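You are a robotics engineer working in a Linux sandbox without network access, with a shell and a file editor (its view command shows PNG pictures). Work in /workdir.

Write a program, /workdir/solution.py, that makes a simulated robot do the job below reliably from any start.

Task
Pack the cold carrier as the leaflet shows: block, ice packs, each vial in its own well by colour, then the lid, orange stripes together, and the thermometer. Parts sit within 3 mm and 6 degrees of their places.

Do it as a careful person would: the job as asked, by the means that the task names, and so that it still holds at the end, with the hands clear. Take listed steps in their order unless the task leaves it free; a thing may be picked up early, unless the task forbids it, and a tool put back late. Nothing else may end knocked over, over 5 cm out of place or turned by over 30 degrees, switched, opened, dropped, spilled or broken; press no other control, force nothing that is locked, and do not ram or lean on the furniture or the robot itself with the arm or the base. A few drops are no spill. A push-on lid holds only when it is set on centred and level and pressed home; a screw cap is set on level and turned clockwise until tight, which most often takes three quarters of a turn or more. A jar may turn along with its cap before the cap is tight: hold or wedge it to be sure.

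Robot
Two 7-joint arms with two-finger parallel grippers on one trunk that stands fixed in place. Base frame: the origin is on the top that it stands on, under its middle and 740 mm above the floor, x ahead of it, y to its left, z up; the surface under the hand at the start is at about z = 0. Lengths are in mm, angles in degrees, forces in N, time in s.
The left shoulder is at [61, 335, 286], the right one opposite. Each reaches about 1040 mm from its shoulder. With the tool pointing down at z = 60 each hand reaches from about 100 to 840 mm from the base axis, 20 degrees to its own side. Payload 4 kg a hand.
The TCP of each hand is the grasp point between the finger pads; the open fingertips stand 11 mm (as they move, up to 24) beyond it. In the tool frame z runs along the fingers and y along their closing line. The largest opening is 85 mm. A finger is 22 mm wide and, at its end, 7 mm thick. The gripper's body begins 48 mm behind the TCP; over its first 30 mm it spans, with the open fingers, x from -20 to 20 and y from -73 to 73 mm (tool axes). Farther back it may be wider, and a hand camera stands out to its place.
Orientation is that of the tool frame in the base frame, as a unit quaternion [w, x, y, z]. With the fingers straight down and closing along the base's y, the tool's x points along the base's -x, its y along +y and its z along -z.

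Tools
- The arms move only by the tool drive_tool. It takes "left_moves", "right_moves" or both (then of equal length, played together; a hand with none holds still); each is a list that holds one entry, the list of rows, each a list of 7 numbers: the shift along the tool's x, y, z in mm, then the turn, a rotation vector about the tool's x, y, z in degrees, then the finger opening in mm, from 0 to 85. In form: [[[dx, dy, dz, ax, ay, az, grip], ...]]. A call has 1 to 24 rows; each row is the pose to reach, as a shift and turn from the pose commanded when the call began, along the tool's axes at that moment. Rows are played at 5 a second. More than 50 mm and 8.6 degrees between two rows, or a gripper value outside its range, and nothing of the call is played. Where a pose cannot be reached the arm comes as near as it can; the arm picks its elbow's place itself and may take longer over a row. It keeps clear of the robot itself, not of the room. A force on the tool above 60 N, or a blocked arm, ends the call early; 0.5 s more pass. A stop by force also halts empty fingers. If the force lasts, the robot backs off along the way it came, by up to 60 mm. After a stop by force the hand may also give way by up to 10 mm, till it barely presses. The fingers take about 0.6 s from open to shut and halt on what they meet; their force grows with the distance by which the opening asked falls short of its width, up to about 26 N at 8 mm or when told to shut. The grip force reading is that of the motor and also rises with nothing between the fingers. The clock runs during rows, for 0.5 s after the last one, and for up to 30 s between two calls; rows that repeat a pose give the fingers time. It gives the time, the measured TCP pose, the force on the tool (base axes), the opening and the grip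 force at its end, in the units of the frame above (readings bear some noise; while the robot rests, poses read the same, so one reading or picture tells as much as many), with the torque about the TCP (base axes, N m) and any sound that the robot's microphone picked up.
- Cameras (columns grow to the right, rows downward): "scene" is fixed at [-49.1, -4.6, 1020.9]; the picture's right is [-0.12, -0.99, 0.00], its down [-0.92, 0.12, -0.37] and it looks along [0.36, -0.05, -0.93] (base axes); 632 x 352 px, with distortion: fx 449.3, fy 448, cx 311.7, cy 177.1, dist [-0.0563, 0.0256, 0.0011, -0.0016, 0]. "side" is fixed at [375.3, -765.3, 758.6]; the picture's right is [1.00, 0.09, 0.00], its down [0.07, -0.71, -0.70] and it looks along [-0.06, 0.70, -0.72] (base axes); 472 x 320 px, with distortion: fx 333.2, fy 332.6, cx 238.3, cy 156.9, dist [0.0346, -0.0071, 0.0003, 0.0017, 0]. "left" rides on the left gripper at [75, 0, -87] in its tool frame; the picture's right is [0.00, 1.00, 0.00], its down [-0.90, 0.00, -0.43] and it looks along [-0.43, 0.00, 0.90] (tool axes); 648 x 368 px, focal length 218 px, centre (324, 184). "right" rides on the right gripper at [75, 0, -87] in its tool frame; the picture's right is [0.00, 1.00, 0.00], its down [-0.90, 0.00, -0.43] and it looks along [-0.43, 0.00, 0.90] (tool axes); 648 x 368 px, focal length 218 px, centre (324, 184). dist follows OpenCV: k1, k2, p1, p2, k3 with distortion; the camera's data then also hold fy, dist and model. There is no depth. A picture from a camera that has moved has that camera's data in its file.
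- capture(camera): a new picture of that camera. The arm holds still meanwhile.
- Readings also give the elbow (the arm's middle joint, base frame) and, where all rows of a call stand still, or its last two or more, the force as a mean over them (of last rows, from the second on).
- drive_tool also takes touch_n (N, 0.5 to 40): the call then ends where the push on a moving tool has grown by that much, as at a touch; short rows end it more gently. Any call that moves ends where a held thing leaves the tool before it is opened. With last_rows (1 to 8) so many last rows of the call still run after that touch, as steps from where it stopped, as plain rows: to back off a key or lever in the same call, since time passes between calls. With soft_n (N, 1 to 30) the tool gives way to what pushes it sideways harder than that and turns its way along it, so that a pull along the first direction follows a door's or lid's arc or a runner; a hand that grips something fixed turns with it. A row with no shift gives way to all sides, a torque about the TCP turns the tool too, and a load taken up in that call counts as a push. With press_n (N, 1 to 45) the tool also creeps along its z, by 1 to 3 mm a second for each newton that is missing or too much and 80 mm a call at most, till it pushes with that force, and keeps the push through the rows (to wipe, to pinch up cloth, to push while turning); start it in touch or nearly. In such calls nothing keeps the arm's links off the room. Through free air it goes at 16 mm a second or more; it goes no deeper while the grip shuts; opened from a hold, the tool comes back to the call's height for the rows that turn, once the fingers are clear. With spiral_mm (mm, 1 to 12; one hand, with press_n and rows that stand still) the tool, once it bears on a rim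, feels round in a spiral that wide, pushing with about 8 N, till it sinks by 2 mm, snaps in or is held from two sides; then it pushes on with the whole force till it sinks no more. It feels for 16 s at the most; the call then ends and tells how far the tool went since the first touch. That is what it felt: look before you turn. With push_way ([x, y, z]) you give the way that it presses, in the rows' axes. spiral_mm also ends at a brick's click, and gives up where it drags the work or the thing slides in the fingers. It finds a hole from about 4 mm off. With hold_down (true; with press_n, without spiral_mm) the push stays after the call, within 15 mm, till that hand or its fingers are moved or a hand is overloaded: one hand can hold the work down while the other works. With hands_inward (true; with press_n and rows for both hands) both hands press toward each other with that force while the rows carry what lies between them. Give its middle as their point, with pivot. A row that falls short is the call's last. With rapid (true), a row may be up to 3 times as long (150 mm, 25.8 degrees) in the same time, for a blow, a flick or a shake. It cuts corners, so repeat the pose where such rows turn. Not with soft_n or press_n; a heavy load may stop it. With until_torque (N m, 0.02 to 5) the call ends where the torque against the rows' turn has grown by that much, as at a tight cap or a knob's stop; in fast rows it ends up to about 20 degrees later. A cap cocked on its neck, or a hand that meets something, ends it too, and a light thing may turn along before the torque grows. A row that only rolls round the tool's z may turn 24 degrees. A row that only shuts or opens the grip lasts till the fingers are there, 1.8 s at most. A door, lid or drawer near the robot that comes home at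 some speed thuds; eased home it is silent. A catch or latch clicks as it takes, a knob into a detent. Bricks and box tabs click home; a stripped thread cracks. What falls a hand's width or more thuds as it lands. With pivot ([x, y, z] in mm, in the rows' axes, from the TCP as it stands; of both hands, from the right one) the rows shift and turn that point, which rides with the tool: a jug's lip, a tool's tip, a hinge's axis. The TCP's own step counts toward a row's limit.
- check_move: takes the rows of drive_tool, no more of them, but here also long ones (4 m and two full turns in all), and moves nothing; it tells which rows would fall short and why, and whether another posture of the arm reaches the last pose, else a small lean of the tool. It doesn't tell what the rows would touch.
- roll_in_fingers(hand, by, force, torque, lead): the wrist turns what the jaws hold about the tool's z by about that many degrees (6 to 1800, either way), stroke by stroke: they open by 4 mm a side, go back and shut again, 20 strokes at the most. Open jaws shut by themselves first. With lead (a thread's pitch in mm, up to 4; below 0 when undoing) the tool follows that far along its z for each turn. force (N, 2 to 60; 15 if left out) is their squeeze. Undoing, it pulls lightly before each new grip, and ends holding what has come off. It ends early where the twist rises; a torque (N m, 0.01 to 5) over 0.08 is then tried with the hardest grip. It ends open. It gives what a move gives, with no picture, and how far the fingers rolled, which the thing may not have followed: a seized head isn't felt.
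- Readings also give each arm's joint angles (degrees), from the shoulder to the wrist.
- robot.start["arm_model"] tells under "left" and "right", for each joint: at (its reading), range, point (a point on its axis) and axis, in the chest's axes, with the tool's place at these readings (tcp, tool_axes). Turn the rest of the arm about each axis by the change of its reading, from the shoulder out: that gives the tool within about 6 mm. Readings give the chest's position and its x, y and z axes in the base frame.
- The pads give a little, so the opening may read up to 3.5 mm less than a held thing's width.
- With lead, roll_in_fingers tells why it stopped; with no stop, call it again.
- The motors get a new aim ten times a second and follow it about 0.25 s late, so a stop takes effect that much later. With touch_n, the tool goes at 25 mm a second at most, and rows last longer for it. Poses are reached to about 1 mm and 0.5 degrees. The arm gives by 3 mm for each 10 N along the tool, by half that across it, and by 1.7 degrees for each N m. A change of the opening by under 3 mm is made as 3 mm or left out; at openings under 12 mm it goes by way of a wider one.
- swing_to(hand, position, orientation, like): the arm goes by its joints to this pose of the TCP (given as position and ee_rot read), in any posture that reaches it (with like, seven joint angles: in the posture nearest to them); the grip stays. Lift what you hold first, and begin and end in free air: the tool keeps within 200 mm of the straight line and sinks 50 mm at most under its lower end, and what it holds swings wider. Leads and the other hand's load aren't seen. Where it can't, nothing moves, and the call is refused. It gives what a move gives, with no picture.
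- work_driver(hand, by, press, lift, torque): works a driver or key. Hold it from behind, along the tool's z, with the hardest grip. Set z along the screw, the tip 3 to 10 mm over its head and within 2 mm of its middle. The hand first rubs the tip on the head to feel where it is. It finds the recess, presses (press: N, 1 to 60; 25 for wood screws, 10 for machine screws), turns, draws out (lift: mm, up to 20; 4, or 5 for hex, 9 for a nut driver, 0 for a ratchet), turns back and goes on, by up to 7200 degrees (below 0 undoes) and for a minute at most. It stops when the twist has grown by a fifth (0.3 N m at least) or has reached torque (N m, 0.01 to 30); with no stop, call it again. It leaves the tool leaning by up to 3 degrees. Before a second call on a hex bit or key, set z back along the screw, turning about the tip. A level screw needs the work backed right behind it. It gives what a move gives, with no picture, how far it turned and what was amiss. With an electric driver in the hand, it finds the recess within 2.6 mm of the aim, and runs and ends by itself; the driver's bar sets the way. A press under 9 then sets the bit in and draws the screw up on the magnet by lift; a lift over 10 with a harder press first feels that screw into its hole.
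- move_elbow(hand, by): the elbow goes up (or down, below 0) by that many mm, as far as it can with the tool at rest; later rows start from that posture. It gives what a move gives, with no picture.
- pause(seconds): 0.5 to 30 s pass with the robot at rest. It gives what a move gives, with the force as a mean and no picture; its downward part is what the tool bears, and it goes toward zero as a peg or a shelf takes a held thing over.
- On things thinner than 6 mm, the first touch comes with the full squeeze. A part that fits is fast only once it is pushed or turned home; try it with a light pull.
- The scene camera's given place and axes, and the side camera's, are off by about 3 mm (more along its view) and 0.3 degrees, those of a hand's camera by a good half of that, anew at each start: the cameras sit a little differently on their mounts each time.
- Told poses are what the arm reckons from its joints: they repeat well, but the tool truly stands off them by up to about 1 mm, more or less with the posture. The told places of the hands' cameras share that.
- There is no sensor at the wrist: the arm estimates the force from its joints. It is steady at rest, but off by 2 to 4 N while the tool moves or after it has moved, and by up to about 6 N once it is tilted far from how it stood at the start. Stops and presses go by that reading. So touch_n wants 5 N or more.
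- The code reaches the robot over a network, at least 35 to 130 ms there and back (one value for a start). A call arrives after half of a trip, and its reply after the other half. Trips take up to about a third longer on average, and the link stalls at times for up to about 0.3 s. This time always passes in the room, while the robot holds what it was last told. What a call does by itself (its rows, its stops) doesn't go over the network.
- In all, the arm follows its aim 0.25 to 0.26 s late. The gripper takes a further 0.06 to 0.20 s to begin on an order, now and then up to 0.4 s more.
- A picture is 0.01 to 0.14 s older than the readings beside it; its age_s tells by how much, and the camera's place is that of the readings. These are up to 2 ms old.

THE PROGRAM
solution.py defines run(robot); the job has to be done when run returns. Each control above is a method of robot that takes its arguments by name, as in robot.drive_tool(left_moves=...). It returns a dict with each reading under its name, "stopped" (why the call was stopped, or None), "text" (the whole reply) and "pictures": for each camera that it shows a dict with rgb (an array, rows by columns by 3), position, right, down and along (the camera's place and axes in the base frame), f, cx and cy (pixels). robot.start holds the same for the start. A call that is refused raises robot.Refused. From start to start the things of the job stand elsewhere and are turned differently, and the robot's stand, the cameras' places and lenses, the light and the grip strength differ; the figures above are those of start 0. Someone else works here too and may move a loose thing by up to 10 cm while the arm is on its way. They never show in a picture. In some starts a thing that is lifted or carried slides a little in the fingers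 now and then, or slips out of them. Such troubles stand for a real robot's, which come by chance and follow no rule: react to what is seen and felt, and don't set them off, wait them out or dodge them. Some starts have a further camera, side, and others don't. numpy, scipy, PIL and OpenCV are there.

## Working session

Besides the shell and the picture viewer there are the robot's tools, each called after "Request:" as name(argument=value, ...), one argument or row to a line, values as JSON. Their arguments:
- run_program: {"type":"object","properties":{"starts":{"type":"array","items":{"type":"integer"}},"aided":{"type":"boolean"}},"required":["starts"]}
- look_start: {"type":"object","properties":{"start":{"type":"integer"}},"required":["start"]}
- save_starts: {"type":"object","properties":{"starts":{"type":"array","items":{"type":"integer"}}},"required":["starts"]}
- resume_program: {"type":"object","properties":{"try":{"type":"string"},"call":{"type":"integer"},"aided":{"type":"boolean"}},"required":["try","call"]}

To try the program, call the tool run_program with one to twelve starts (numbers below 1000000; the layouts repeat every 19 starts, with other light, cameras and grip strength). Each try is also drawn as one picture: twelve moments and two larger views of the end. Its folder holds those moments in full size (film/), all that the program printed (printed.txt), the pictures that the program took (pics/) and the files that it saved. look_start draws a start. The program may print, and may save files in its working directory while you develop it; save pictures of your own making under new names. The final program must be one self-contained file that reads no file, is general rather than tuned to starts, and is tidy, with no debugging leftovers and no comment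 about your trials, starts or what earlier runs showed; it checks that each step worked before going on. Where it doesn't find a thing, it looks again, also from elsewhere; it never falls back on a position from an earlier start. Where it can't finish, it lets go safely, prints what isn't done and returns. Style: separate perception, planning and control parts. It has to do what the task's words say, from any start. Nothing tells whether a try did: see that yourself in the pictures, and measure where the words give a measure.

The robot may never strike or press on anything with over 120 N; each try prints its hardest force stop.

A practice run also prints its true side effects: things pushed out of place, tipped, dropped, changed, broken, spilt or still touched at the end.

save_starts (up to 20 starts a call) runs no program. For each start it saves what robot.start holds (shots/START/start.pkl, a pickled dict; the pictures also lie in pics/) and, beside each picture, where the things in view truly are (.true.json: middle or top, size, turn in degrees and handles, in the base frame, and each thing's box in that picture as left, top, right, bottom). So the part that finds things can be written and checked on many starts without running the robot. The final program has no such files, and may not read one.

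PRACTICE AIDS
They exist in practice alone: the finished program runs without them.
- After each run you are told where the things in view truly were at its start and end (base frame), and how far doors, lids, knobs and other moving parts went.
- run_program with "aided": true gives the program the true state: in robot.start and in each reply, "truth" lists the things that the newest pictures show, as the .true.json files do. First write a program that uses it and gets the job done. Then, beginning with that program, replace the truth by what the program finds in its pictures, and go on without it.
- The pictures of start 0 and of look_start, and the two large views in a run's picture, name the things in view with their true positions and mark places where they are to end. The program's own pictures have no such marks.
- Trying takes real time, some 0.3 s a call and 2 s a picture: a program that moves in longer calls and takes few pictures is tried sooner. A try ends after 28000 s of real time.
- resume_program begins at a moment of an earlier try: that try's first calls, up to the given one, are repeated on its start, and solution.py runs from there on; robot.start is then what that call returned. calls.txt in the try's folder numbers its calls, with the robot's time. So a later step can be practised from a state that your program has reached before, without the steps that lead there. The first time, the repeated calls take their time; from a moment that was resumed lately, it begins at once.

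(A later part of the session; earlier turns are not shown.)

```bash
cd /workdir; cat src/e_planning.py
```

```text
# ======================================================================================
# Planning
# ======================================================================================

SHOULDERS = {"left": np.array([58, 333, 286]), "right": np.array([58, -333, 286])}
UPPER_ARM, FOREARM, HAND_LENGTH = 420.8, 314.4, 309.5
DOWN = np.diag([-1.0, 1, -1, 1])
ROW_SHIFT, ROW_TURN = 44, 7.5
TRAVEL_MARGIN, TRAVEL_HEIGHT = 10, 95
STAND = Thing("stand", Shape([cylinder(100, 0, 125), Prism(90, 60, 0, 60, 130, x=40)]
                             + [cylinder(104, 0, 340, 60, y) for y in (-330, 330)]), np.eye(4))
WALL = Shape([Prism(40, 1600, 0, 0, 500, x=20)])
IDLE_HAND = Shape([cylinder(220, -20, 360)])


def tool_pose(point, yaw=180, lean=0):
    """The tool pointing down at a point, with its camera on the far side unless turned."""
    return shift(*point) @ turn(z=yaw) @ DOWN @ turn(y=lean)


def raised(pose, by):
    return shift(z=by) @ pose


def glide(start, goal, long_way=False, spacing=ROW_SHIFT):
    """Poses along the straight line to the goal, turning about the vertical either way round."""
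    def lean_and_yaw(pose):
        axis = np.cross([0, 0, -1], pose[:3, 2])
        lean = unit(axis) * np.degrees(np.arctan2(norm(axis), -pose[2, 2]))
        return np.append(lean, heading((turn(*-lean) @ pose @ DOWN)[:, 0]))

    first, way = lean_and_yaw(start), goal[:3, 3] - start[:3, 3]
    change = lean_and_yaw(goal) - first
    change[3] = wrap(change[3]) - long_way * np.copysign(360, wrap(change[3]))
    count = int(np.ceil(max(norm(way) / spacing, (norm(change[:3]) + abs(change[3])) / ROW_TURN, 1)))
    return [shift(*(start[:3, 3] + part * way)) @ turn(*(first + part * change)[:3])
            @ turn(z=first[3] + part * change[3]) @ DOWN for part in np.arange(1, count + 1) / count]


def posture(hand, poses):
    """With the elbow up: the wrist's distance from the shoulder, its bend, and its roll, which
    has its limits at 0 and 360."""
    span = poses[..., :3, 3] - HAND_LENGTH * poses[..., :3, 2] - SHOULDERS[hand]
    distance, outward = norm(span, axis=-1, keepdims=True), unit(span)
    along = (UPPER_ARM ** 2 - FOREARM ** 2 + distance ** 2) / (2 * distance)
    upward = unit([0, 0, 1] - outward * outward[..., 2:])
    elbow = along * outward + np.sqrt(np.maximum(UPPER_ARM ** 2 - along ** 2, 0)) * upward
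    forearm = np.einsum("...ij,...i->...j", poses[..., :3, :3], unit(elbow - span))
    x, y, z = np.moveaxis(forearm, -1, 0)
    bend, roll = np.degrees([np.arccos(np.clip(-z, -1, 1)), np.arctan2(y, x)])
    return distance[..., 0], bend, roll % 360


def sweep(hand, start, goal, height):
    """Poses from start to goal that straighten the hand and carry it round the shoulder."""
    def bearing_radius_roll(pose):
        wrist = (pose[:3, 3] - HAND_LENGTH * pose[:3, 2] - SHOULDERS[hand])[:2]
        return np.clip([heading(wrist), norm(wrist), posture(hand, pose)[2]],
                       [-180, 290, 25], [180, 560, 335])

    stations = [tool_pose((*carry(turn(z=bearing), np.array([radius, 0, 0]))[:2]
                           + SHOULDERS[hand][:2], height), bearing + roll)
                for bearing, radius, roll
                in np.linspace(bearing_radius_roll(start), bearing_radius_roll(goal), 5)]
    return [pose for first, last in itertools.pairwise([start, *stations, goal])
            for pose in glide(first, last)]


def strain(hand, poses):
    """How awkward each pose is for the arm; infinite where it is out of reach."""
    distance, bend, roll = posture(hand, poses)
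    lean = np.degrees(np.arccos(np.clip(-poses[..., 2, 2], -1, 1)))
    twist = np.abs(roll - 180)
    across = -np.sign(SHOULDERS[hand][1]) * poses[..., 1, 3]
    cost = (lean + 0.05 * twist + 0.08 * np.maximum(across, 0) + np.maximum(twist - 125, 0)
            + 0.5 * (np.maximum(290 - distance, 0) + np.maximum(distance - 660, 0))
            + np.maximum(bend - 100, 0) + 2 * np.maximum(30 - bend, 0))
    within = (distance > 255) & (distance < 715) & (bend < 112) & (twist < 158) & (lean < 65)
    return np.where(within, cost, np.inf)


def can_pass(hand, path):
    """Whether the wrist stays in reach and off the limit of its roll along a path."""
    distance, bend, roll = posture(hand, np.array(path))
    return (248 < distance.min() and distance.max() < 725 and bend.max() < 115
            and np.abs(np.diff(roll)).max(initial=0) < 90)


@functools.lru_cache
def hand_balls(opening):
    """Balls in the tool frame that cover the hand, with more margin away from the fingertips."""
    points = []
    for piece in finger_pieces(opening):
        rim = piece[len(piece) // 2:]
        for first, last in zip(rim, np.roll(rim, 1, axis=0)):
            count = int(norm(last - first) / (4 if len(rim) == 4 else 8)) + 1
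            edge = np.linspace(first, last, count, endpoint=False)
            points += [edge * [across, 1, 1] for across in np.linspace(-1, 1, 5)]
    points = np.vstack(points)
    body = np.array([(0, 0, z, 56) for z in range(-115, -330, -35)]
                    + [(82, 0, -98, 36), (62, 0, -140, 42)])
    return (np.vstack([points, body[:, :3]]),
            np.append(0.3 + 0.06 * (fingertip(opening) - points[:, 2]), body[:, 3]))


def clearance(poses, opening, obstacles, load=None):
    """The least gap between the hand, with its load, and the table or an obstacle; and the
    least height above the table."""
    points, radii = hand_balls(round(opening))
    if load:
        points = np.vstack([points, carry(load.pose, load.shape.skin)])
        radii = np.append(radii, np.zeros(len(load.shape.skin)))
    points, radii = carry(np.array(poses), points).reshape(-1, 3), np.tile(radii, len(poses))
    gap = height = (points[:, 2] - radii).min()
    for thing in obstacles:
        near = np.flatnonzero(norm(points - thing.middle, axis=1) - radii < thing.shape.reach + 25)
        if len(near):
            own = carry(inv(thing.pose), points[near])
            gap = min(gap, *((solid.distance(own) - radii[near]).min() for solid in thing.shape.solids))
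    return gap, height


@dataclass(eq=False)
class Grasp:
    pose: np.ndarray  # of the tool, in the thing's frame
    width: float
    cost: float


def pinches(frame, width, leans, beyond, aside=0.0, cost=0.0):
    """Grasps that close along the frame's y and lean about it.

    The frame's origin comes to lie that far behind the fingertips and aside of their middle.
    """
    return [Grasp(frame @ DOWN @ turn(y=side * lean) @ shift(-side * aside, 0, beyond - fingertip(width))
                  @ turn(z=flip), width, cost)
            for lean in leans for side in ((1, -1) if lean else (1,)) for flip in (0, 180)]


@functools.lru_cache
def grasps_of(shape):
    across = turn(z=90)
    if shape is LID:
        grasps = pinches(shift(z=85), 16, (0,), 12) + pinches(shift(z=85), 16, (10, 20, 30), 9)
    elif shape is BLOCK:
        grasps = (pinches(shift(z=38), 54, (0,), 8.5) + pinches(shift(z=38), 54, (10, 20), 6)
                  + pinches(shift(36, 0, 30), 54, (45, 135), 8, cost=60)
                  + pinches(shift(36, 0, 12), 54, (45, 135), 8, cost=60)
                  + pinches(shift(z=4), 54, (180,), 6, cost=60))
    elif shape is ICE_PACK:
        grasps = (pinches(shift(z=58) @ across, 18, (0,), 6.5) + pinches(shift(z=58) @ across, 18, (10, 20), 5)
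                  + pinches(shift(z=58) @ across, 18, (20, 30), 2, cost=5)
                  + pinches(shift(0, 19, 59) @ across, 18, (45,), 3, cost=20)
                  + pinches(shift(z=54), 56, (0, 15, 30), 10, cost=25)
                  + pinches(shift(z=56), 56, (35, 45, 55), 5, 5.5, cost=25))
    elif shape is THERMOMETER:
        grasps = (pinches(shift(z=43), 32, (0,), 6.5) + pinches(shift(z=43), 32, (10,), 5)
                  + pinches(shift(z=44), 32, (20, 35, 45, 55), 3.2, -3.5)
                  + pinches(shift(z=39.2), 32, (125, 135, 145), 3.2, 3.5)
                  + pinches(shift(10.5, 0, 41.7) @ turn(y=90) @ across, 12.5, (0,), 5.5, cost=30))
    else:
        grasps = (pinches(shift(z=42), 13, (0, 10), 9) + pinches(shift(z=43), 13, (20, 30), 7)
                  + pinches(shift(z=44), 13, (40, 50), 4, cost=5)
                  + pinches(shift(z=44.5), 13, (35, 45, 55), 3.7, 7.3, cost=10)
                  + pinches(shift(z=8), 13, (135,), 4, cost=10)
                  + pinches(shift(z=25), 13, (90,), 5, cost=20))
    found = {}
    for turned, grasp in itertools.product(symmetries(shape), grasps):
        pose = turned @ grasp.pose
        found.setdefault(pose_key(pose), Grasp(pose, grasp.width, grasp.cost))
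    return list(found.values())


def pose_key(pose):
    return (np.round(pose, 2) + 0.0).tobytes()


@dataclass
class Transfer:
    """A way to bring a thing to a target with one grasp."""
    cost: float
    hand: str
    grasp: Grasp
    pick: np.ndarray
    opening: float
    place: np.ndarray
    release: float


class Planner:
    """Chooses grasps, viewpoints and routes that keep clear of what the scene holds."""

    def __init__(self, scene):
        self.scene = scene
        self.failures = []  # (hand, tool pose) of what has gone wrong before

    def obstacles(self, hand, *left_out):
        leaflet = self.scene.things["leaflet"].pose
        wall = Thing("wall", WALL, shift(700 if leaflet is None else leaflet[0, 3] + 170))
        idle = Thing("idle hand", IDLE_HAND, shift(*parking("left" if hand == "right" else "right")[:3, 3]))
        return self.scene.known(*left_out) + [STAND, wall, idle]

    def routes(self, hand, start, goal, opening, load=None):
        """Paths that rise, cross and sink to the goal: straight across, the lowest first, and
        then round the shoulder."""
        obstacles = self.obstacles(hand)
        far = norm(goal[:2, 3] - start[:2, 3]) > 130 or apart(start, goal)[1] > 40

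        def crossings():
            for extra in (0, 20, 45, 80, 130):
                height = max(start[2, 3], goal[2, 3]) + extra
                first, last = (raised(pose, height - pose[2, 3]) for pose in (start, goal))
                for long_way in (False, True):
                    crossing = glide(first, last, long_way)
                    if not far or clearance([first] + crossing, opening, [], load)[1] >= TRAVEL_HEIGHT:
                        yield first, crossing
            for extra, height in itertools.product((45, 0, 90), (230, 310)):
                first, last = (raised(pose, extra * (pose[2, 3] < 250)) for pose in (start, goal))
                yield first, sweep(hand, first, last, height)

        for first, crossing in crossings():
            rise = glide(start, first) + [first] if first[2, 3] > start[2, 3] + 5 else []
            sink = crossing[-1:] + glide(crossing[-1], goal) if crossing[-1][2, 3] > goal[2, 3] + 5 else []
            path = rise + crossing[:-1] + (crossing[-1:] + sink if sink else [goal])
            if (can_pass(hand, [start] + path)
                    and clearance([first] + crossing, opening, obstacles, load)[0] >= TRAVEL_MARGIN):
                yield path

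    def in_the_clear(self, hand, pose, opening, load=None):
        """The pose, raised as little as it takes to be clear of everything; None if it can't be."""
        obstacles = self.obstacles(hand)
        for extra in (0, 15, 30, 50, 75, 105):
            higher = raised(pose, extra)
            if (can_pass(hand, [higher]) and 12 < posture(hand, higher)[2] < 348
                    and clearance([higher], opening, obstacles, load)[0] >= TRAVEL_MARGIN + 3):
                return higher
        return None

    def beside(self, hand, pose, spread, opening, load=None):
        """Viewpoints to the sides of a pose, the most useful first."""
        sideways = unit(pose[:3, 1] * [1, 1, 0])
        options = []
        for cost, angle in ((0, 0), (0, 180), (150, 90), (150, -90)):
            place = pose[:3, 3] + carry(turn(z=angle), spread * sideways)
            for twist in (0, 20, -20, 40, -40):
                moved = shift(*place) @ turn(z=twist) @ shift(*-pose[:3, 3]) @ pose
                moved = self.in_the_clear(hand, moved, opening, load)
                if moved is not None and abs(posture(hand, moved)[2] - posture(hand, pose)[2]) < 90:
                    options.append((cost + abs(twist) + moved[2, 3] + min(strain(hand, moved), 100), moved))
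                    break
        return [moved for _, moved in sorted(options, key=lambda option: option[0])]

    def viewpoint(self, hand, point, distance, like=DOWN @ turn(z=180)):
        """A handy pose of the open hand that looks at a point from a distance, turned much like
        another pose; None if there is none."""
        poses = np.array([tool_pose(point, yaw, lean) @ shift(z=-distance)
                          for yaw in range(0, 360, 30) for lean in (0, -20, 20, -35, 35)])
        costs = strain(hand, poses) + 30 * (1 - poses[:, :2, 0] @ unit(like[:2, 0]))
        for index in np.argsort(costs)[:20]:
            pose = self.in_the_clear(hand, poses[index], 85) if costs[index] < np.inf else None
            if pose is not None:
                return pose
        return None

    def _finger_room(self, hand, pose, width, gaps, obstacles):
        """The cost of the tightness round a pose, and how far the fingers may open there."""
        column = [raised(pose, height) for height in (0, 7, 16, 30, 50)]
        if not can_pass(hand, column):
            return np.inf, width
        shut = clearance([pose], width, obstacles[1:])[0]
        best = np.inf, width
        for narrowness, gap in gaps if shut > -1 else ():
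            spare = min(shut, clearance(column, width + gap, obstacles)[0])
            if spare > -1:
                best = min(best, (narrowness + 4 * max(0, 4 - spare) + 30 * max(0, -spare), width + gap))
            if spare >= min(shut, 4):
                break
        again = sum(hand == tried and max(apart(pose, failed)) < 12 for tried, failed in self.failures)
        return best[0] + 25 * again, best[1]

    def transfers(self, tools, thing, targets, grasps=None):
        """Ways to bring a thing to one of the (pose, cost) targets, the best first.

        tools gives the present pose of each hand that may do it. With grasps given, the thing
        is in the hand already.
        """
        held, grasps = grasps is not None, grasps or grasps_of(thing.shape)
        poses = np.array([grasp.pose for grasp in grasps])
        places = np.array([pose for pose, _ in targets])[:, None] @ poses
        hands, costs, picks = list(tools), [], {}
        for hand in hands:
            picks[hand] = tools[hand][None] if held else thing.pose @ poses
            now, then, last = (posture(hand, pose)[2] for pose in (tools[hand], picks[hand], places))
            costs.append([grasp.cost for grasp in grasps] + np.array([[cost] for _, cost in targets])
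                         + (0 if held else strain(hand, picks[hand])) + strain(hand, places)
                         + 0.06 * np.abs(then - now) + (0.3 if held else 0.03) * np.abs(last - then))
        costs, rooms, ready = np.array(costs), {}, []

        def room(hand, pose, grasp, thing_pose, gaps):
            key = hand, pose_key(pose), gaps
            if key not in rooms:
                obstacles = [Thing(thing.name, thing.shape, thing_pose)] + self.obstacles(hand, thing)
                rooms[key] = self._finger_room(hand, pose, grasp.width, gaps, obstacles)
            return rooms[key]

        for flat in np.argsort(costs, axis=None)[:np.isfinite(costs).sum()]:
            while ready and ready[0][0] <= costs.flat[flat]:
                yield heapq.heappop(ready)[2]
            which, target, index = np.unravel_index(flat, costs.shape)
            hand, grasp, place = hands[which], grasps[index], places[target, index]
            pick = picks[hand][index]
            tight, opening = (0, 0) if held else room(
                hand, pick, grasp, thing.pose, ((0, 22), (6, 15), (16, 10)))
            if tight < np.inf:
                cramped, release = room(hand, place, grasp, targets[target][0], ((0, 14), (4, 9)))
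                cost = costs.flat[flat] + tight + cramped
                if cost < np.inf:
                    heapq.heappush(ready, (cost, flat, Transfer(cost, hand, grasp, pick, opening, place, release)))
        while ready:
            yield heapq.heappop(ready)[2]

    def free_spots(self, thing, near):
        """Some flat, empty places, well apart, where a thing can be set down; the handiest first."""
        places = spots(range(220, 521, 20), range(-500, 501, 20), [0])
        places[:, 2] = self.scene.ground(places, thing)
        room = np.full(len(places), thing.shape.reach + 70)
        for offset in spots((-1, 0, 1), (-1, 0, 1), [0]) * (thing.shape.reach + 15):
            room[self.scene.ground(places + offset, thing) != places[:, 2]] = 0
        for hole in self.scene.holes:
            room = np.minimum(room, 2 * norm(places[:, :2] - hole[:2], axis=1))
        for other in self.obstacles("left", thing) + [self.beyond_boards()]:
            own = carry(inv(other.pose), places + [0, 0, 10])
            for solid in other.shape.solids:
                if solid is not BOARD.solids[0]:
                    room = np.minimum(room, solid.distance(own))
        room[places[:, 2] > BOARD_TOP + 5] = 0
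        merit = room - 0.05 * norm(places[:, :2] - near[:2], axis=1) - 0.1 * np.abs(places[:, 0] - 380)
        chosen = []
        for index in np.argsort(-merit):
            if (not chosen or room[index] > thing.shape.reach + 20) and all(
                    norm(places[index] - place) > 110 for place in chosen):
                chosen.append(places[index])
        return chosen[:5]

    def beyond_boards(self):
        """The far side of the left board, which is not known to be free."""
        edges = [thing.middle[1] + 145 for thing in self.scene.known() if thing.shape in (BOARD, VIAL_BOARD)]
        return Thing("beyond the boards", WALL, shift(y=max(edges + [300])) @ turn(z=90))

    def rests(self, thing, near, tilts):
        """Poses in which a thing can rest at a free spot with one of the tilts."""
        poses = stances(thing.shape, tilts, 2 * np.pi * thing.shape.reach / (1.5 * 7.9))
        return [shift(*spot) @ pose for spot in self.free_spots(thing, near) for pose in poses]

    def ways_out(self, hand, tool, load, width):
        """Ways to set a load down at a free spot: flat if it can be, else as it hangs."""
        thing, grasp = self.scene.things[load.name], Grasp(inv(load.pose), width, 0)
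        rests = [(rest @ turned, 0) for rest in self.rests(thing, tool[:3, 3], thing.shape.steady)
                 for turned in symmetries(thing.shape)]
        yield from itertools.islice(self.transfers({hand: tool}, thing, rests, [grasp]), 0, 12, 4)
        for spot, yaw in itertools.product(self.free_spots(thing, tool[:3, 3]), (180, 90, -90)):
            place = tool_pose(spot, yaw)
            place = raised(place, spot[2] - clearance([place], width, [], load)[1])
            if strain(hand, place) < np.inf:
                yield Transfer(0, hand, grasp, tool, width, place, width + 20)

    def detours(self, tools, thing, targets):
        """Ways to lay a thing down afresh, so that a second grasp can bring it to a target."""
        stops = []
        for rest in self.rests(thing, thing.middle, thing.shape.steady):
            thing.pose, before = rest, thing.pose
            onward = next(self.transfers(tools, thing, targets), None)
            thing.pose = before
            if onward:
                stops += [(rest @ turned, onward.cost) for turned in symmetries(thing.shape)]
        return self.transfers(tools, thing, stops) if stops else iter(())


def parking(hand):
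    return tool_pose((330, np.copysign(560, SHOULDERS[hand][1]), 320))
```

```bash
cd /workdir; cat src/f_control.py src/g_job.py
```

```text
# ======================================================================================
# Control
# ======================================================================================


EASY_POSTURE = [0, 5, 0, 95, 0, 80, 0]


class Mishap(Exception):
    """An attempt has gone wrong; the step can be tried again."""


class Unfinished(Exception):
    """The job can't be finished."""


class Arm:
    """One arm with its gripper and its camera, driven in the base frame."""

    def __init__(self, robot, hand):
        self.robot, self.hand = robot, hand
        self.reading = robot.start
        self.bias = np.zeros(3)  # of the position that is read, against that of the camera
        self.lens = np.eye(4)    # the camera's true pose in its told frame
        self.aim = self.pose     # the pose that the present command stands for
        self.order = 85          # the opening that is asked for
        self.load = None         # the thing in the fingers, with its pose in the tool's frame
        self.grasp = None

    @property
    def pose(self):
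        w, x, y, z = self.reading[f"{self.hand}_ee_rot"]
        pose = shift(*(self.reading[f"{self.hand}_position"] - self.bias))
        pose[:3, :3] = Rotation.from_quat([x, y, z, w]).as_matrix()
        return pose

    @property
    def width(self):
        return self.reading[f"{self.hand}_gripper_width"]

    @property
    def opening(self):
        return self.grasp.width if self.load else min(self.order, 85)

    def _rows(self, poses):
        rows, turned = [], np.zeros(3)
        for step in inv(self.aim) @ np.array(poses):
            short = rotation_vector(step)
            turned = min(short, short - 360 * unit(short), key=lambda vector: norm(vector - turned))
            rows.append([*step[:3, 3].tolist(), *turned.tolist(), float(min(self.order, 85))])
        return {f"{self.hand}_moves": [rows]}

    def _drive(self, poses, **options):
        """Plays one call; tells whether the tool has come to its last pose."""
        try:
            self.reading = self.robot.drive_tool(**self._rows(poses), **options)
        except self.robot.Refused as refusal:
            raise Mishap(f"a move was refused: {refusal}") from refusal
        distance, angle = apart(self.pose, poses[-1])
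        arrived = not self.reading["stopped"] and distance < 6 and angle < 4 and "press_n" not in options
        miss = inv(poses[-1]) @ self.pose
        self.aim = (poses[-1] @ shift(*0.65 * miss[:3, 3]) @ turn(*0.4 * rotation_vector(miss))
                    if arrived else self.pose)
        if self.load and abs(self.width - self.grasp.width) > 5:
            raise Mishap(f"the {self.load.name} has slipped")
        return arrived

    def can_follow(self, path):
        rows = path[::-1][::len(path) // 24 + 1][::-1]
        try:
            return "fall short" not in self.robot.check_move(**self._rows(rows))["text"]
        except self.robot.Refused:
            return False

    def follow(self, path):
        path = path + path[-1:]
        for first in range(0, len(path), 23):
            if not self._drive(path[first:first + 23]):
                raise Mishap(f"the {self.hand} arm was stopped on its way")

    def swing(self, pose):
        """Goes by the joints to a pose high over the table, into a posture with the elbow up."""
        x, y, z, w = Rotation.from_matrix(pose[:3, :3]).as_quat().tolist()
        try:
            self.reading = self.robot.swing_to(hand=self.hand, position=pose[:3, 3].tolist(),
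                                               orientation=[w, x, y, z], like=EASY_POSTURE)
        except self.robot.Refused as refusal:
            raise Mishap(f"a swing was refused: {refusal}") from refusal
        self.aim = self.pose

    def rise(self, height):
        self._drive(glide(self.aim, raised(self.aim, height), spacing=20) + [raised(self.aim, height)])

    def lower(self, pose, force, stops=()):
        """Sinks to a pose unless it touches something first; tells whether it did.

        At the heights given as stops it halts, which lets it take out its error.
        """
        for height in (*stops, 0):
            goal = raised(pose, height)
            if height == 0 or goal[2, 3] < self.aim[2, 3] - 3:
                path = glide(self.aim, goal, spacing=max(3.0, apart(self.aim, goal)[0] / 22))
                self._drive(path + path[-1:], touch_n=force)
                if self.reading["stopped"]:
                    return True
        return False

    def press(self, force, **options):
        """Pushes straight down; the push stays till the tool is moved."""
        self._drive([self.aim] * 6, press_n=force, push_way=(-self.aim[2, :3]).tolist(), **options)

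    def grip(self, opening):
        self.order = opening
        self._drive([self.aim])

    def take_picture(self):
        """A picture, the camera's told pose and the tool's pose."""
        picture = self.robot.capture(camera=self.hand)["pictures"][self.hand]
        told = shift(*picture["position"])
        axes = np.column_stack([picture["right"], picture["down"], picture["along"]])
        told[:3, :3] = Rotation.from_matrix(axes).as_matrix()
        tool = told @ inv(CAMERA_MOUNT)
        self.bias += 0.3 * (self.pose - tool)[:3, 3]
        return picture, told, tool

    def look(self):
        picture, told, tool = self.take_picture()
        return View(picture, told @ self.lens, self.width), tool


SURVEY = {"right": ((300, -260), (300, -40), (480, -40), (480, -260), (480, -480), (300, -480)),
          "left": ((300, 300), (300, 120), (480, 120), (480, 300), (480, 480), (300, 480))}
ATTEMPTS = 9


class Packer:
    """Carries out the leaflet's steps, looking before and after each."""

    def __init__(self, robot):
        self.arms = {hand: Arm(robot, hand) for hand in SHOULDERS}
        self.scene = Scene()
        self.planner = Planner(self.scene)

    def pack(self):
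        self.first_survey()
        attempts = collections.Counter()
        while self.undone():
            thing = self.scene.things[self.undone()[0]]
            attempts[thing] += 1
            if attempts[thing] > ATTEMPTS:
                raise Unfinished(f"the {thing.name} won't go in")
            try:
                self.carry_out(thing)
            except Mishap as mishap:
                print(f"Trying again: {mishap}.")
                self.recover()

    def undone(self):
        if self.scene.things["base"].pose is None:
            return list(STEPS)
        return [name for name in STEPS if not self.scene.is_done(name)]

    # Moving about

    def travel(self, arm, goal):
        """Takes the first planned route that the arm can follow; tells if there was one."""
        routes = self.planner.routes(arm.hand, arm.aim, goal, arm.opening, arm.load)
        for path in itertools.islice(routes, 8):
            if len(path) < 4 or arm.can_follow(path):
                arm.follow(path)
                return True
        return False

    def straighten(self, arm):
        """Brings the arm into the posture that the planner reckons with."""
        home = tool_pose((380, SHOULDERS[arm.hand][1], 350))
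        if not self.travel(arm, home):
            arm.rise(max(0, home[2, 3] - arm.aim[2, 3]))
        arm.swing(home)

    def move(self, arm, goal):
        if not self.travel(arm, goal):
            self.straighten(arm)
            if not self.travel(arm, goal):
                self.planner.failures.append((arm.hand, goal))
                raise Mishap(f"the {arm.hand} hand has no way to {goal[:3, 3].round()}")

    def park(self, arm):
        if max(apart(arm.aim, parking(arm.hand))) > 10:
            self.move(arm, parking(arm.hand))

    def use(self, hand):
        """The arm of that hand, with the other one out of its way."""
        for arm in self.arms.values():
            if arm.hand != hand:
                self.park(arm)
        return self.arms[hand]

    # Looking

    def first_survey(self):
        """Calibrates the hand cameras on the open fingers and finds everything on the table."""
        views = []
        for hand, points in SURVEY.items():
            arm, shots = self.use(hand), []
            self.straighten(arm)
            for point in points:
                self.move(arm, tool_pose((*point, 300)))
                shots.append(arm.take_picture())
            arm.lens = calibrate([picture for picture, _, _ in shots])
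            views += [View(picture, told @ arm.lens, 85) for picture, told, _ in shots]
        self.scene.find_missing(views)

    def look_from(self, arm, poses):
        """The views, each with the tool's pose, from those of the poses that can be reached."""
        seen = []
        for pose in poses:
            if next(self.planner.routes(arm.hand, arm.aim, pose, arm.opening, arm.load), None):
                self.move(arm, pose)
                seen.append(arm.look())
        if not seen:
            raise Mishap("there is no place to look from")
        return seen

    def look_over(self, points, distance):
        """Views of points on the table; each hand takes its side, or all if they lie together."""
        sides = points[:, 1] if np.ptp(points[:, 1]) > 300 else np.full(len(points), points[:, 1].mean())
        views = []
        for hand, own in (("right", points[sides <= 0]), ("left", points[sides > 0])):
            poses = [self.planner.viewpoint(hand, point, distance) for point in own]
            poses = [pose for pose in poses if pose is not None]
            if poses:
                arm = self.use(hand)
                arm.order = 85
                views += [view for view, _ in self.look_from(arm, poses)]
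        return views

    def seek(self, thing):
        """Looks for a lost thing round its last place, then all over the table."""
        rounds = [(spots((300, 480), range(-480, 481, 192), [0]), 300, TABLE),
                  (spots((200, 360, 520), range(-480, 481, 160), [0]), 190, TABLE)]
        if thing.last_place is not None:
            ring = thing.last_place * [1, 1, 0] + [(-55, -70, 0), (55, -70, 0), (55, 70, 0), (-55, 70, 0)]
            rounds.insert(0, (ring, 190, around(thing.last_place, 170)))
        for points, distance, area in rounds:
            views = self.look_over(points[np.argsort(points[:, 1], kind="stable")], distance)
            hints = [self.scene.seat(thing.name)] if thing.name in STEPS else []
            if self.scene.find(thing, views, area, hints):
                self.scene.review(views, thing)
                return
        raise Unfinished(f"the {thing.name} is not to be found")

    def inspect(self, arm, thing, pick):
        """Measures a thing from two viewpoints, if possible right behind the pose to pick it."""
        distance = 140 if thing.doubtful else 70
        hover = None
        if tilt(pick) > 158:
            hover = self.planner.in_the_clear(arm.hand, pick @ shift(z=-distance), arm.opening)
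        if hover is None:
            hover = self.planner.viewpoint(arm.hand, thing.middle, distance + 25, pick)
        if hover is None:
            self.planner.failures.append((arm.hand, pick))
            raise Mishap(f"there is no room to look at the {thing.name}")
        sides = self.planner.beside(arm.hand, hover, 70, arm.opening)[:1]
        views = [view for view, _ in self.look_from(arm, sides + [hover])]
        if not self.scene.find(thing, views, around(thing.middle, 115), [thing.pose]):
            if thing.doubtful:
                thing.refuted.append(thing.middle)
            self.scene.lose(thing)
            raise Mishap(f"the {thing.name} is not where it was")
        self.scene.review(views, thing)

    # The steps

    def targets(self, thing):
        """The poses in which a part counts as seated, each with how much less it is wanted."""
        seat = self.scene.seat(thing.name)
        return [(seat @ turned, 60 * (thing.turn_known and index > 0))
                for index, turned in enumerate(symmetries(thing.shape))]

    def plan(self, thing, hands):
        """The best transfer, and whether it ends in the seat rather than at a stop on the way."""
        tools = {hand: self.arms[hand].aim for hand in hands}
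        if self.scene.is_seated(thing.name):
            return next(self.planner.transfers(tools, thing, self.targets(thing)[:1]), None), True
        direct = next(self.planner.transfers(tools, thing, self.targets(thing)), None)
        if direct and direct.cost < 260:
            return direct, True
        detour = next(self.planner.detours(tools, thing, self.targets(thing)), None)
        return (direct, True) if direct and not (detour and detour.cost < direct.cost + 80) else (detour, False)

    def carry_out(self, thing):
        for needed in (self.scene.things["base"], thing):
            if needed.pose is None:
                self.seek(needed)
        for _ in range(4):
            transfer, direct = self.plan(thing, self.arms)
            if transfer is None:
                raise Unfinished(f"the {thing.name} can't be taken where it is")
            arm, expected, from_afar = self.use(transfer.hand), thing.middle, thing.doubtful
            arm.order = transfer.opening
            self.inspect(arm, thing, transfer.pick)
            if self.scene.is_done(thing.name):
                return
            if norm(thing.middle - expected) < 20 and (thing.doubtful or not from_afar):
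                transfer, direct = self.plan(thing, [arm.hand])
                if transfer is not None:
                    break
        else:
            raise Mishap(f"the {thing.name} doesn't stay where it is seen")
        in_its_hole = self.scene.is_seated(thing.name)
        self.pick(arm, thing, transfer)
        if in_its_hole:
            arm.follow(next(path for path in (glide(arm.aim, transfer.place, way) for way in (False, True))
                            if can_pass(arm.hand, path)))
            arm.follow([transfer.place])
            self.let_go(arm, transfer.release)
        elif direct:
            self.insert(arm, thing)
        else:
            return self.set_down(arm, transfer)
        self.verify(arm, thing)

    def pick(self, arm, thing, transfer):
        arm.order = transfer.opening
        above = self.planner.in_the_clear(arm.hand, raised(transfer.pick, 25), arm.opening)
        self.planner.failures.append((arm.hand, transfer.pick))
        if above is None:
            raise Mishap(f"there is no room over the {thing.name}")
        self.move(arm, above)
        if arm.lower(transfer.pick, 9, stops=(12,)):
            if arm.pose[2, 3] > transfer.pick[2, 3] + 3:
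                raise Mishap(f"the fingers met something on the way to the {thing.name}")
            arm.rise(1)
        arm.grip(0)
        if abs(arm.width - transfer.grasp.width) > 4:
            arm.grip(transfer.opening)
            raise Mishap(f"the fingers didn't close on the {thing.name}")
        self.planner.failures.pop()
        off = (inv(arm.pose) @ transfer.pick)[:3, 3] * [1, 0, 1]
        arm.load = Thing(thing.name, thing.shape, shift(*off) @ inv(transfer.grasp.pose))
        arm.grasp = transfer.grasp
        self.scene.lose(thing)

    def placing(self, arm, targets):
        """The best way to bring the thing in the fingers to one of the targets."""
        grasp = Grasp(inv(arm.load.pose), arm.grasp.width, 0)
        thing = self.scene.things[arm.load.name]
        transfer = next(self.planner.transfers({arm.hand: arm.aim}, thing, targets, [grasp]), None)
        if transfer is None:
            raise Mishap(f"the {thing.name} can't be put in the way it is held")
        return transfer

    def line_up(self, arm, thing):
        """Measures the load and the carrier from over the seat; gives the transfer that is left."""
        step, height = STEPS[thing.name], 25
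        spread = 55 + 2 * np.abs(carry(arm.load.pose, thing.shape.skin)[:, 1]).max()
        for _ in range(4):
            place = self.placing(arm, self.targets(thing)).place
            hover = self.planner.in_the_clear(arm.hand, raised(place, step.depth + height), arm.opening, arm.load)
            if hover is None:
                raise Mishap("there is no room over the carrier")
            sides = self.planner.beside(arm.hand, hover, spread, arm.opening, arm.load)
            seen = self.look_from(arm, sides[:2] + [hover])
            close = [view.from_tool(tool) for view, tool in seen[-2:]]
            held = measure_load(arm.load, close, arm.width, -arm.aim[2, :3])
            if held is None:
                raise Mishap(f"the {thing.name} hangs in the fingers in an unknown way")
            needle = read_needle(held, close) if thing.shape is THERMOMETER else None
            if needle is not None:
                held, thing.turn_known = needle, True
            arm.load.pose = held
            views = [view.past(Thing(thing.name, thing.shape, tool @ held)) for view, tool in seen]
            if not self.scene.follow_carrier(views):
                height += 70
                continue
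            if step.support == "block":
                self.scene.refine_block(views)
            transfer = self.placing(arm, self.targets(thing))
            if height == 25 and max(apart(transfer.place, place)) < 20:
                return transfer
            height = 25
        raise Mishap("the carrier is not to be seen")

    def insert(self, arm, thing):
        depth = STEPS[thing.name].depth
        for _ in range(3):
            transfer = self.line_up(arm, thing)
            if self.feel_in(arm, transfer.place, depth):
                if thing.shape is LID:
                    arm.press(20)
                    arm.press(4)
                return self.let_go(arm, transfer.release)
            arm.rise(depth + 30 + transfer.place[2, 3] - arm.pose[2, 3])
        raise Mishap(f"the {thing.name} doesn't find its hole")

    def feel_in(self, arm, place, depth):
        """Lowers the load into its hole; tells whether it has come to bear deep in it."""
        if not arm.lower(raised(place, -10), 7, stops=(depth + 23, depth + 14)):
            return False
        for options in ({}, {"spiral_mm": 4}):
            if 2.5 < arm.pose[2, 3] - place[2, 3] < depth + 10:
                arm.press(12, **options)
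                if not options and arm.pose[2, 3] - place[2, 3] < depth - 15:
                    break
        return arm.pose[2, 3] - place[2, 3] < max(4, depth - 13)

    def set_down(self, arm, transfer):
        above = self.planner.in_the_clear(arm.hand, raised(transfer.place, 30), arm.opening, arm.load)
        if above is None:
            self.planner.failures.append((arm.hand, transfer.place))
            raise Mishap(f"there is no room to set the {arm.load.name} down")
        self.move(arm, above)
        arm.lower(raised(transfer.place, -40), 6)
        self.let_go(arm, transfer.release)

    def let_go(self, arm, opening):
        load, arm.load = arm.load, None
        self.scene.things[load.name].pose = arm.pose @ load.pose
        arm.grip(opening)
        arm.rise(50)

    def verify(self, arm, thing):
        """Looks whether a part has stayed where it was let go."""
        arm.order = 60
        hover = self.planner.in_the_clear(arm.hand, raised(arm.aim, 20), arm.opening)
        sides = self.planner.beside(arm.hand, hover, 70, arm.opening)[:1]
        views = [view for view, _ in self.look_from(arm, [hover] + sides)]
        if thing.shape is not LID:
            self.scene.follow_carrier(views)
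        if not (self.scene.find(thing, views, None, [thing.pose]) and self.scene.is_seated(thing.name)
                or self.scene.find(thing, views, around(thing.middle, 115), [thing.pose])):
            self.scene.lose(thing)

    # Mishaps

    def recover(self):
        """Brings the hands into a safe state: empty, and clear of everything."""
        for arm in self.arms.values():
            for attempt in range(6):
                try:
                    self.clear_hand(arm, attempt)
                    break
                except Mishap as mishap:
                    print(f"While putting things right, {mishap}.")
            else:
                raise Unfinished(f"the {arm.hand} hand can't be cleared")

    def clear_hand(self, arm, attempt):
        if arm.load and arm.width < 2:
            thing = self.scene.things[arm.load.name]
            thing.last_place, arm.load = carry(arm.pose @ arm.load.pose, thing.shape.middle), None
        if arm.load:
            arm.grasp = Grasp(arm.grasp.pose, arm.width, 0)
        if arm.pose[2, 3] < 200:
            arm.rise(60)
        if arm.load:
            ways = list(self.planner.ways_out(arm.hand, arm.aim, arm.load, arm.grasp.width))
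            if not ways:
                raise Mishap(f"there is no place for the {arm.load.name}")
            self.set_down(arm, ways[attempt % len(ways)])

    def leave(self):
        """Lets go safely of whatever is still held, and takes the hands away."""
        for arm in self.arms.values():
            with contextlib.suppress(Mishap):
                if arm.load:
                    arm.lower(raised(arm.aim, -arm.aim[2, 3]), 6)
                    self.let_go(arm, arm.width + 14)
            with contextlib.suppress(Mishap):
                self.park(arm)


def run(robot):
    packer = Packer(robot)
    try:
        packer.pack()
        print("The carrier is packed.")
    except (Mishap, Unfinished) as trouble:
        print(f"Stopped: {trouble}. Not done: {', '.join(packer.undone())}.")
    packer.leave()
```

```bash
cd /workdir; cat dev/mock.py; cat dev/debug_tail.py; cat build.sh dev/ed.py dev/lg.sh
```

```text
"""Kinematic dry run of the real Packer with perfect perception. mock.py [-v] [-d SEED..] starts"""
import sys; sys.path.insert(0,'/workdir/dev')
import pickle, time, sol
from sol import *
from p1 import load_scene, desc
VERB=False
class W: pass
class FakeView:
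    def __init__(s,camera): s.camera=camera; s.eye=camera[:3,3]
    def from_tool(s,t): return s
    def past(s,l): return s
    def sees(s,p):
        c=carry(inv(s.camera),p); return c[2]>20 and abs(c[0]/c[2])<1.4 and -0.8<c[1]/c[2]<0.6 and c[2]<520
def say(*a):
    if VERB: print('   ',*a)
def note(*a): W.notes.append(' '.join(map(str,a))); say('NOTE',*a)
def rest_z(name,pose):
    T=W.true.things[name]; skin=carry(pose,T.shape.skin); keep=T.pose; T.pose=None
    g=W.true.ground(skin,T); T.pose=keep
    return (skin[:,2]-g).min()
class MockArm(Arm):
    def __init__(s,robot,hand):
        s.hand=hand; s.aim=s._pose=tool_pose((440,np.sign(SHOULDERS[hand][1])*330,310),0 if False else 100); s.order=85; s._w=85; s.load=s.grasp=None; s.lens=np.eye(4); s.reading={'stopped':None}; s.held=None
    pose=property(lambda s:s._pose); width=property(lambda s:s._w)
    def can_follow(s,path): return can_pass(s.hand,[s.aim]+path)
    def swing(s,pose): s.aim=s._pose=pose; W.swings+=1
    def _drive(s,poses,**o):
        W.calls+=1; W.rows+=len(poses); assert len(poses)<=24,len(poses)
        for a,b in zip([s.aim]+poses,poses):
            d,an=apart(a,b); assert d<50 and an<8.6,(d,an)
        if not can_pass(s.hand,[s.aim]+poses): note('unreachable',desc(poses[-1]))
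        s.reading={'stopped':None}; end=poses[-1]
        if s.held and 'touch_n' in o:
            n,rel=s.held; p=end@rel; seat=W.true.seat(n); T=W.true.things[n]
            m=carry(p,T.shape.middle); ms=carry(seat,T.shape.middle)
            gap=m[2]-ms[2] if norm((m-ms)[:2])<3 else rest_z(n,p)
            if gap<0: end=raised(end,-gap); s.reading={'stopped':'touch'}; poses=[q for q in poses if q[2,3]>end[2,3]]+[end]
        obs=[t for t in W.true.known() if not(s.held and t.name==s.held[0])]
        g=clearance(poses,max(s._w,10),obs+[STAND])[0]
        if g<-2.0: note('hand hits %.1f'%g,desc(end))
        s._pose=s.aim=end
        if s.held and s.order>0:
            n,rel=s.held; s.held=None; W.true.things[n].pose=end@rel
        if not s.held:
            s._w=min(s.order,85)
            if s.order==0:
                for t in W.true.known():
                    if t.name in STEPS and norm(t.middle-end[:3,3])<70:
                        rel=inv(t.pose)@end
                        for gr in grasps_of(t.shape):
                            if t.shape.round:
                                k=lambda q:np.array([np.hypot(*q[:2,3]),q[2,3],q[2,2],q[2,1]]); ok=norm(k(rel)-k(gr.pose))<1.5
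                            else: ok=max(apart(rel,gr.pose))<4
                            if ok and not s.held: s.held=(t.name,inv(rel)); s._w=gr.width
                if s.held: W.true.things[s.held[0]].pose=None; W.since=0
        elif W.drop(s): s.held=None; s._w=0
        if s.load and abs(s.width-s.grasp.width)>5: raise Mishap('the %s has slipped'%s.load.name)
        return not s.reading['stopped']
    def take_picture(s): W.pics+=1; return None,s._pose@CAMERA_MOUNT,s._pose
    def look(s): W.pics+=1; return FakeView(s._pose@CAMERA_MOUNT),s._pose
def find(self,thing,views,area,hints=()):
    T=W.true.things[thing.name]
    if T.pose is None or not any(v.sees(T.middle) for v in views): return False
    m=T.middle
    if not(area and area[0]<=m[0]<=area[1] and area[2]<=m[1]<=area[3]) and not any(norm(carry(h,T.shape.middle)-m)<5 for h in hints): return False
    thing.pose=T.pose.copy(); thing.doubtful=False; thing.turn_known=thing.shape is THERMOMETER and tilt(T.pose)<60; return True
Scene.find=find; Scene.review=lambda *a:None; Scene.refine_block=lambda *a:None
sol.measure_load=lambda load,*a:load.pose; sol.read_needle=lambda *a:None; sol.Arm=MockArm
def survey(self):
    for h in SURVEY:
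        a=self.use(h); self.straighten(a)
        for p in SURVEY[h]: self.move(a,tool_pose((*p,300)))
    for n,t in W.true.things.items(): s=self.scene.things[n]; s.pose=t.pose.copy(); s.shape=t.shape; s.turn_known=False
    self.scene.holes=list(W.true.holes)
Packer.first_survey=survey
_pick=Packer.pick
def pick(self,arm,thing,tr):
    if tr.cost>60: W.odd.append('%s %s c%d %s>%s'%(thing.name,arm.hand[0],tr.cost,desc(tr.pick),desc(tr.place)))
    say('pick',thing.name,arm.hand,'c%d'%tr.cost,desc(tr.pick),desc(tr.place)); _pick(self,arm,thing,tr)
Packer.pick=pick
def random_pose(name,near,rng,reach,tilts=None):
    T=W.true.things[name]; keep=T.pose; T.pose=None
    for _ in range(300):
        xy=near[:2]+rng.uniform(-reach,reach,2)
        if norm(xy-near[:2])>reach or xy[0]<90: continue
        if tilts is None: p=shift(*(xy-near[:2]),0)@keep
        else: p=shift(*xy,0)@turn(z=rng.uniform(0,360))@stances(T.shape,[tilts[rng.integers(len(tilts))]],50)[0]
        p=raised(p,-rest_z(name,p)); skin=carry(p,T.shape.skin); g=W.true.ground(skin,T)
        if np.ptp(g)>0 or g.max()>20: continue
        gap=min(min(so.distance(carry(inv(o.pose),skin)).min() for so in o.shape.solids if so is not BOARD.solids[0]) for o in W.true.known()+[STAND] if o.shape is not BOARD)
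        if gap>2: T.pose=keep; return p
    T.pose=keep; return None
FALL={BLOCK:[(0,0),(0,0),(90,0),(180,0)],ICE_PACK:[(0,90),(0,90),(90,0)],LID:[(0,0)],THERMOMETER:[(90,0),(180,0)]}
def trial(s,seed):
    W.true=load_scene(s); W.notes=[]; W.odd=[]; W.calls=W.rows=W.pics=W.swings=0; W.since=0
    rng=np.random.default_rng(seed*100+s); victims=list(rng.choice(list(STEPS),2,replace=False)) if seed else []
    def drop(a):
        W.since+=1; n=a.held[0]
        if n in victims and W.since>=1 and a._pose[2,3]>120:
            T=W.true.things[n]; p=random_pose(n,a._pose[:3,3]*[1,1,0]+(a._pose[:3,3]-W.last)*-rng.uniform(0,1),rng,60,FALL.get(T.shape,[(90,0)]))
            if p is not None:
                victims.remove(n); T.pose=p; W.odd.append('DROP %s at %s t%d'%(n,T.middle.round(),tilt(p))); say(W.odd[-1]); return True
        W.last=a._pose[:3,3]
    W.drop=drop; W.last=np.zeros(3)
    P=Packer(None); out=[]; sol.print=lambda *a:(out.append(a[0]),say(a[0])); t=time.time()
    try: P.pack(); res='ok'
    except (Mishap,Unfinished) as e: res='**FAIL %s'%e
    P.leave()
    if res=='ok' and not all(W.true.is_seated(n) for n in STEPS): res='**NOT SEATED'
    print(s,s%19,'seed',seed,res,'calls',W.calls,'rows',W.rows,'pics',W.pics,'swings',W.swings-2,'%.0fs'%(time.time()-t))
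    for l in W.odd+[o for o in out if 'slipped' not in o][:6]+W.notes[:5]: print('      ',l)
    sys.stdout.flush()
if __name__=='__main__':
    a=sys.argv[1:]; VERB='-v' in a; a=[x for x in a if x!='-v']
    for seed in eval(a[0]):
        for s in eval(a[1]): trial(s,seed)


# ---------------------------------------------------------------- debugging (not in the final file)
import pickle as _pk, time as _time, traceback as _tb
_G = dict(n=0, t=0.0, truth=[], rec=[], log=None, cap=None, cpu=0.0)
_ONLY = []
_CLS = {"base": "cold carrier base", "block": "cold block", "lid": "cold carrier lid", "thermometer": "dial thermometer"}


def _log(*a):
    print(*a, file=_G["log"], flush=True)


def _d(T):
    return '(%.1f,%.1f,%.1f l%.0f y%.0f)' % (*T[:3, 3], np.degrees(np.arccos(np.clip(-T[2, 2], -1, 1))), heading(-T[:, 0]))


def _vs_truth(name, shape, pose):
    m = carry(pose, shape.middle)
    s = '[%.1f,%.1f,%.1f t%.1f y%.1f]' % (*m, tilt(pose), heading(pose[:, 0]))
    cls = _CLS.get(name, "frozen vial" if "vial" in name else "ice pack" if "ice" in name else None)
    c = [t for t in _G["truth"] if t["name"] == cls and "centre" in t]
    if c:
        t = min(c, key=lambda t: norm(m - t["centre"]))
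        e = m - t["centre"]
        s += ' err(%.1f,%.1f,%.1f) true t%s y%s' % (*e, t.get("tilt"), t.get("yaw"))
    return s


class _Spy:
    def __init__(self, robot):
        self.robot, self.start, self.Refused = robot, robot.start, robot.Refused

    def __getattr__(self, name):
        f = getattr(self.robot, name)

        def call(**k):
            _G["n"] += 1
            try:
                r = f(**k)
            except self.Refused as e:
                _log('  #%d %s REFUSED %s' % (_G["n"], name, str(e)[:200]))
                raise
            if r.get("truth") is not None:
                _G["truth"] = r["truth"]
            if name == "capture":
                _G["cap"] = (_G["n"], k["camera"])
            elif name == "check_move":
                if "fall short" in r["text"]:
                    _log('  #%d check: %s' % (_G["n"], r["text"][:260].replace("\n", " ")))
            else:
                h = k.get("hand") or ("left" if "left_moves" in k else "right")
                rows = k.get(h + "_moves", [[[0] * 7]])[0]
                w, x, y, z = r[h + "_ee_rot"]
                T = shift(*r[h + "_position"]); T[:3, :3] = Rotation.from_quat([x, y, z, w]).as_matrix()
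                opts = {a: b for a, b in k.items() if "moves" not in a and a != "push_way"}
                known = ("time_s", "stopped", "text", "pictures", "truth", "chest", "left joints", "right joints")
                extra = {a: b for a, b in r.items() if not a.startswith(("left_", "right_") + known)}
                _G["t"] = r["time_s"]
                _log('  #%d %.0fs %s%s n%d %s g%.0f w%.1f F%s j%s %s%s%s' % (
                    _G["n"], r["time_s"], h[0], '' if name == 'drive_tool' else ' ' + name, len(rows), _d(T), rows[-1][6], r[h + "_gripper_width"],
                    np.round(r[h + "_ft_force"]).astype(int).tolist(), np.round(r[h + "_joint angles"]).astype(int).tolist(),
                    opts or '', ' STOP ' + str(r["stopped"]).replace('the force on the tool changed by as much as was asked','touch').split('; the commanded')[0].replace('stopped in ','')[:160] if r["stopped"] else '', ' ' + str(extra)[:300] if extra else ''))
            return r
        return call


def _wrap(cls, name, after=None, before=None):
    f = getattr(cls, name)

    def g(*a, **k):
        memo = before(*a, **k) if before else None
        r = f(*a, **k)
        if after:
            after(r, memo, *a, **k)
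        return r
    setattr(cls, name, g)


def _desc(views):
    return [dict(cap=v.cap, camera=v.camera, opening=v.opening_, distance=v.distance, load=getattr(v, "load_", None)) for v in views]


def _state(scene):
    return {n: (None if t.pose is None else t.pose.copy(), t.shape is VIAL_BOARD, t.turn_known, t.doubtful, list(t.refuted)) for n, t in scene.things.items()}


def _view_init(r, memo, self, picture, camera, opening):
    self.cap, self.opening_ = picture.get("cap"), opening


def _past(r, memo, self, load):
    r.load_ = (load.name, load.pose)


def _pic(r, memo, self):
    r[0]["cap"] = _G["cap"]


def _find_before(self, thing, views, area, hints=()):
    _G["rec"].append(dict(kind="find", n=_G["n"], name=thing.name, state=_state(self), views=_desc(views), area=area, hints=list(hints), truth=_G["truth"]))
    _G["rated"] = []
    return _time.process_time()


def _rate(r, memo, self, thing, guess, views, bare):
    _G.setdefault("rated", []).append(r)


def _find(r, memo, self, thing, views, area, hints=()):
    R = sorted(_G["rated"], key=lambda p: -p[0])
    best = R[0]
    other = max([s for s, p in R if norm(carry(p, thing.shape.middle) - carry(best[1], thing.shape.middle)) > 5] or [0])
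    hint = _G["rated"][0][0] if hints else 0
    _log('find[%d] %s %s %.2f/%.2f hint %.2f %s %s%s %.1fs' % (
        len(_G["rec"]) - 1, thing.name, 'ok' if r else 'NOT FOUND', best[0], other, hint, _vs_truth(thing.name, thing.shape, thing.pose if r else best[1]),
        'DOUBT ' if r and thing.doubtful else '', 'needle %.1f' % self.needle_error() if r and thing.turn_known else '', _time.process_time() - memo))


def _block(r, memo, self, views):
    _log('block', _vs_truth("block", BLOCK, self.things["block"].pose), 'vs seat %.2f %.2f' % apart(self.things["block"].pose, self.seat("block")))


_measure_load = measure_load


def measure_load(load, views, opening, down):
    _G["rec"].append(dict(kind="load", n=_G["n"], name=load.name, pose=load.pose, views=_desc(views), opening=opening, truth=_G["truth"], tool=_G["tool"]))
    t = _time.process_time()
    pose = _measure_load(load, views, opening, down)
    sc = measure_load.scores if hasattr(measure_load, "scores") else ((0,), (0,))
    if pose is None:
        _log('load[%d] NOT SEEN %.2f %.2f' % (len(_G["rec"]) - 1, sc[0][0], sc[1][0]))
    else:
        _log('load[%d] kept %.2f slid %.2f foot moved %s turn %s %s %.1fs' % (len(_G["rec"]) - 1, sc[0][0], sc[1][0], np.round(pose[:3, 3] - load.pose[:3, 3], 1),
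             np.round(rotation_vector(pose @ inv(load.pose)), 1), _vs_truth(load.name, load.shape, _G["tool"] @ pose), _time.process_time() - t))
    return pose


def _look(r, memo, self):
    _G["tool"] = r[1]


def _say(label):
    def before(self, *a, **k):
        _log('== %s %s' % (label, ' '.join(x.name if isinstance(x, Thing) else x.hand if isinstance(x, Arm) else
             'c%.0f pick%s place%s o%d/%d' % (x.cost, _d(x.pick), _d(x.place), x.opening, x.release) if isinstance(x, Transfer) else '' for x in a)))
    return before


def _lined(r, memo, self, *a):
    _log('   place', _d(r.place))


def _mishap_init(self, *a):
    Exception.__init__(self, *a)
    _log('!! MISHAP', *a)


_run = run


def run(robot):
    _G["log"] = open("log.txt", "w")
    _G["truth"] = robot.start.get("truth") or []
    _wrap(View, "__init__", _view_init); _wrap(View, "past", _past); _wrap(Arm, "take_picture", _pic); _wrap(Arm, "look", _look)
    _wrap(Scene, "find", _find, _find_before); _wrap(Scene, "rate", _rate); _wrap(Scene, "refine_block", _block)
    for n in ("carry_out", "pick", "insert", "set_down", "let_go", "verify", "recover", "seek", "inspect", "leave"):
        _wrap(Packer, n, None, _say(n))
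    _wrap(Packer, "line_up", _lined)
    Mishap.__init__ = _mishap_init
    if _ONLY:
        _undone = Packer.undone
        Packer.undone = lambda self: [n for n in _undone(self) if n in _ONLY]
    try:
        _run(_Spy(robot))
    except BaseException:
        _log(_tb.format_exc())
        print(_tb.format_exc()[-600:])
    finally:
        _pk.dump(_G["rec"], open("rec.pkl", "wb"))
        print("calls", _G["n"], "time", _G["t"], "cpu %.0f" % _time.process_time())
#!/bin/bash
cd /workdir; cat src/[a-z]_*.py > dev/sol.py
if [ "$1" = final ]; then cp dev/sol.py solution.py; fi
if [ "$1" = debug ]; then cat dev/sol.py dev/debug_tail.py > solution.py; if [ -n "$2" ]; then sed -i "s/^_ONLY = .*/_ONLY = '$2'.split(',')/" solution.py; fi; fi
def sub(p,a,b,n=1):
    p='/workdir/'+p; s=open(p).read(); assert s.count(a)>=1,(p,a); assert n==0 or s.count(a)==1,(p,a,s.count(a)); open(p,'w').write(s.replace(a,b))
def between(p,a,b,new):
    p='/workdir/'+p; s=open(p).read(); i=s.index(a); j=s.index(b,i+1) if b else len(s); open(p,'w').write(s[:i]+new+s[j:])
A,B,C,D,E,F,G=['src/'+n+'.py' for n in('a_geometry','b_things','c_perception','d_scene','e_planning','f_control','g_job')]
#!/bin/bash
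# compact log: drop plain moves
f=$(ls -d /workdir/runs/$1* | head -1)/log.txt
grep -v '^  #[0-9]* [0-9]*s [lr] n[0-9]* ([^)]*) g[0-9]* w[0-9.]* F\[[^]]*\] j\[[^]]*\] *$' $f | grep -v "touch_n': 9} *$" | sed 's/ j\[[^]]*\]//' | cut -c1-${2:-200}
```

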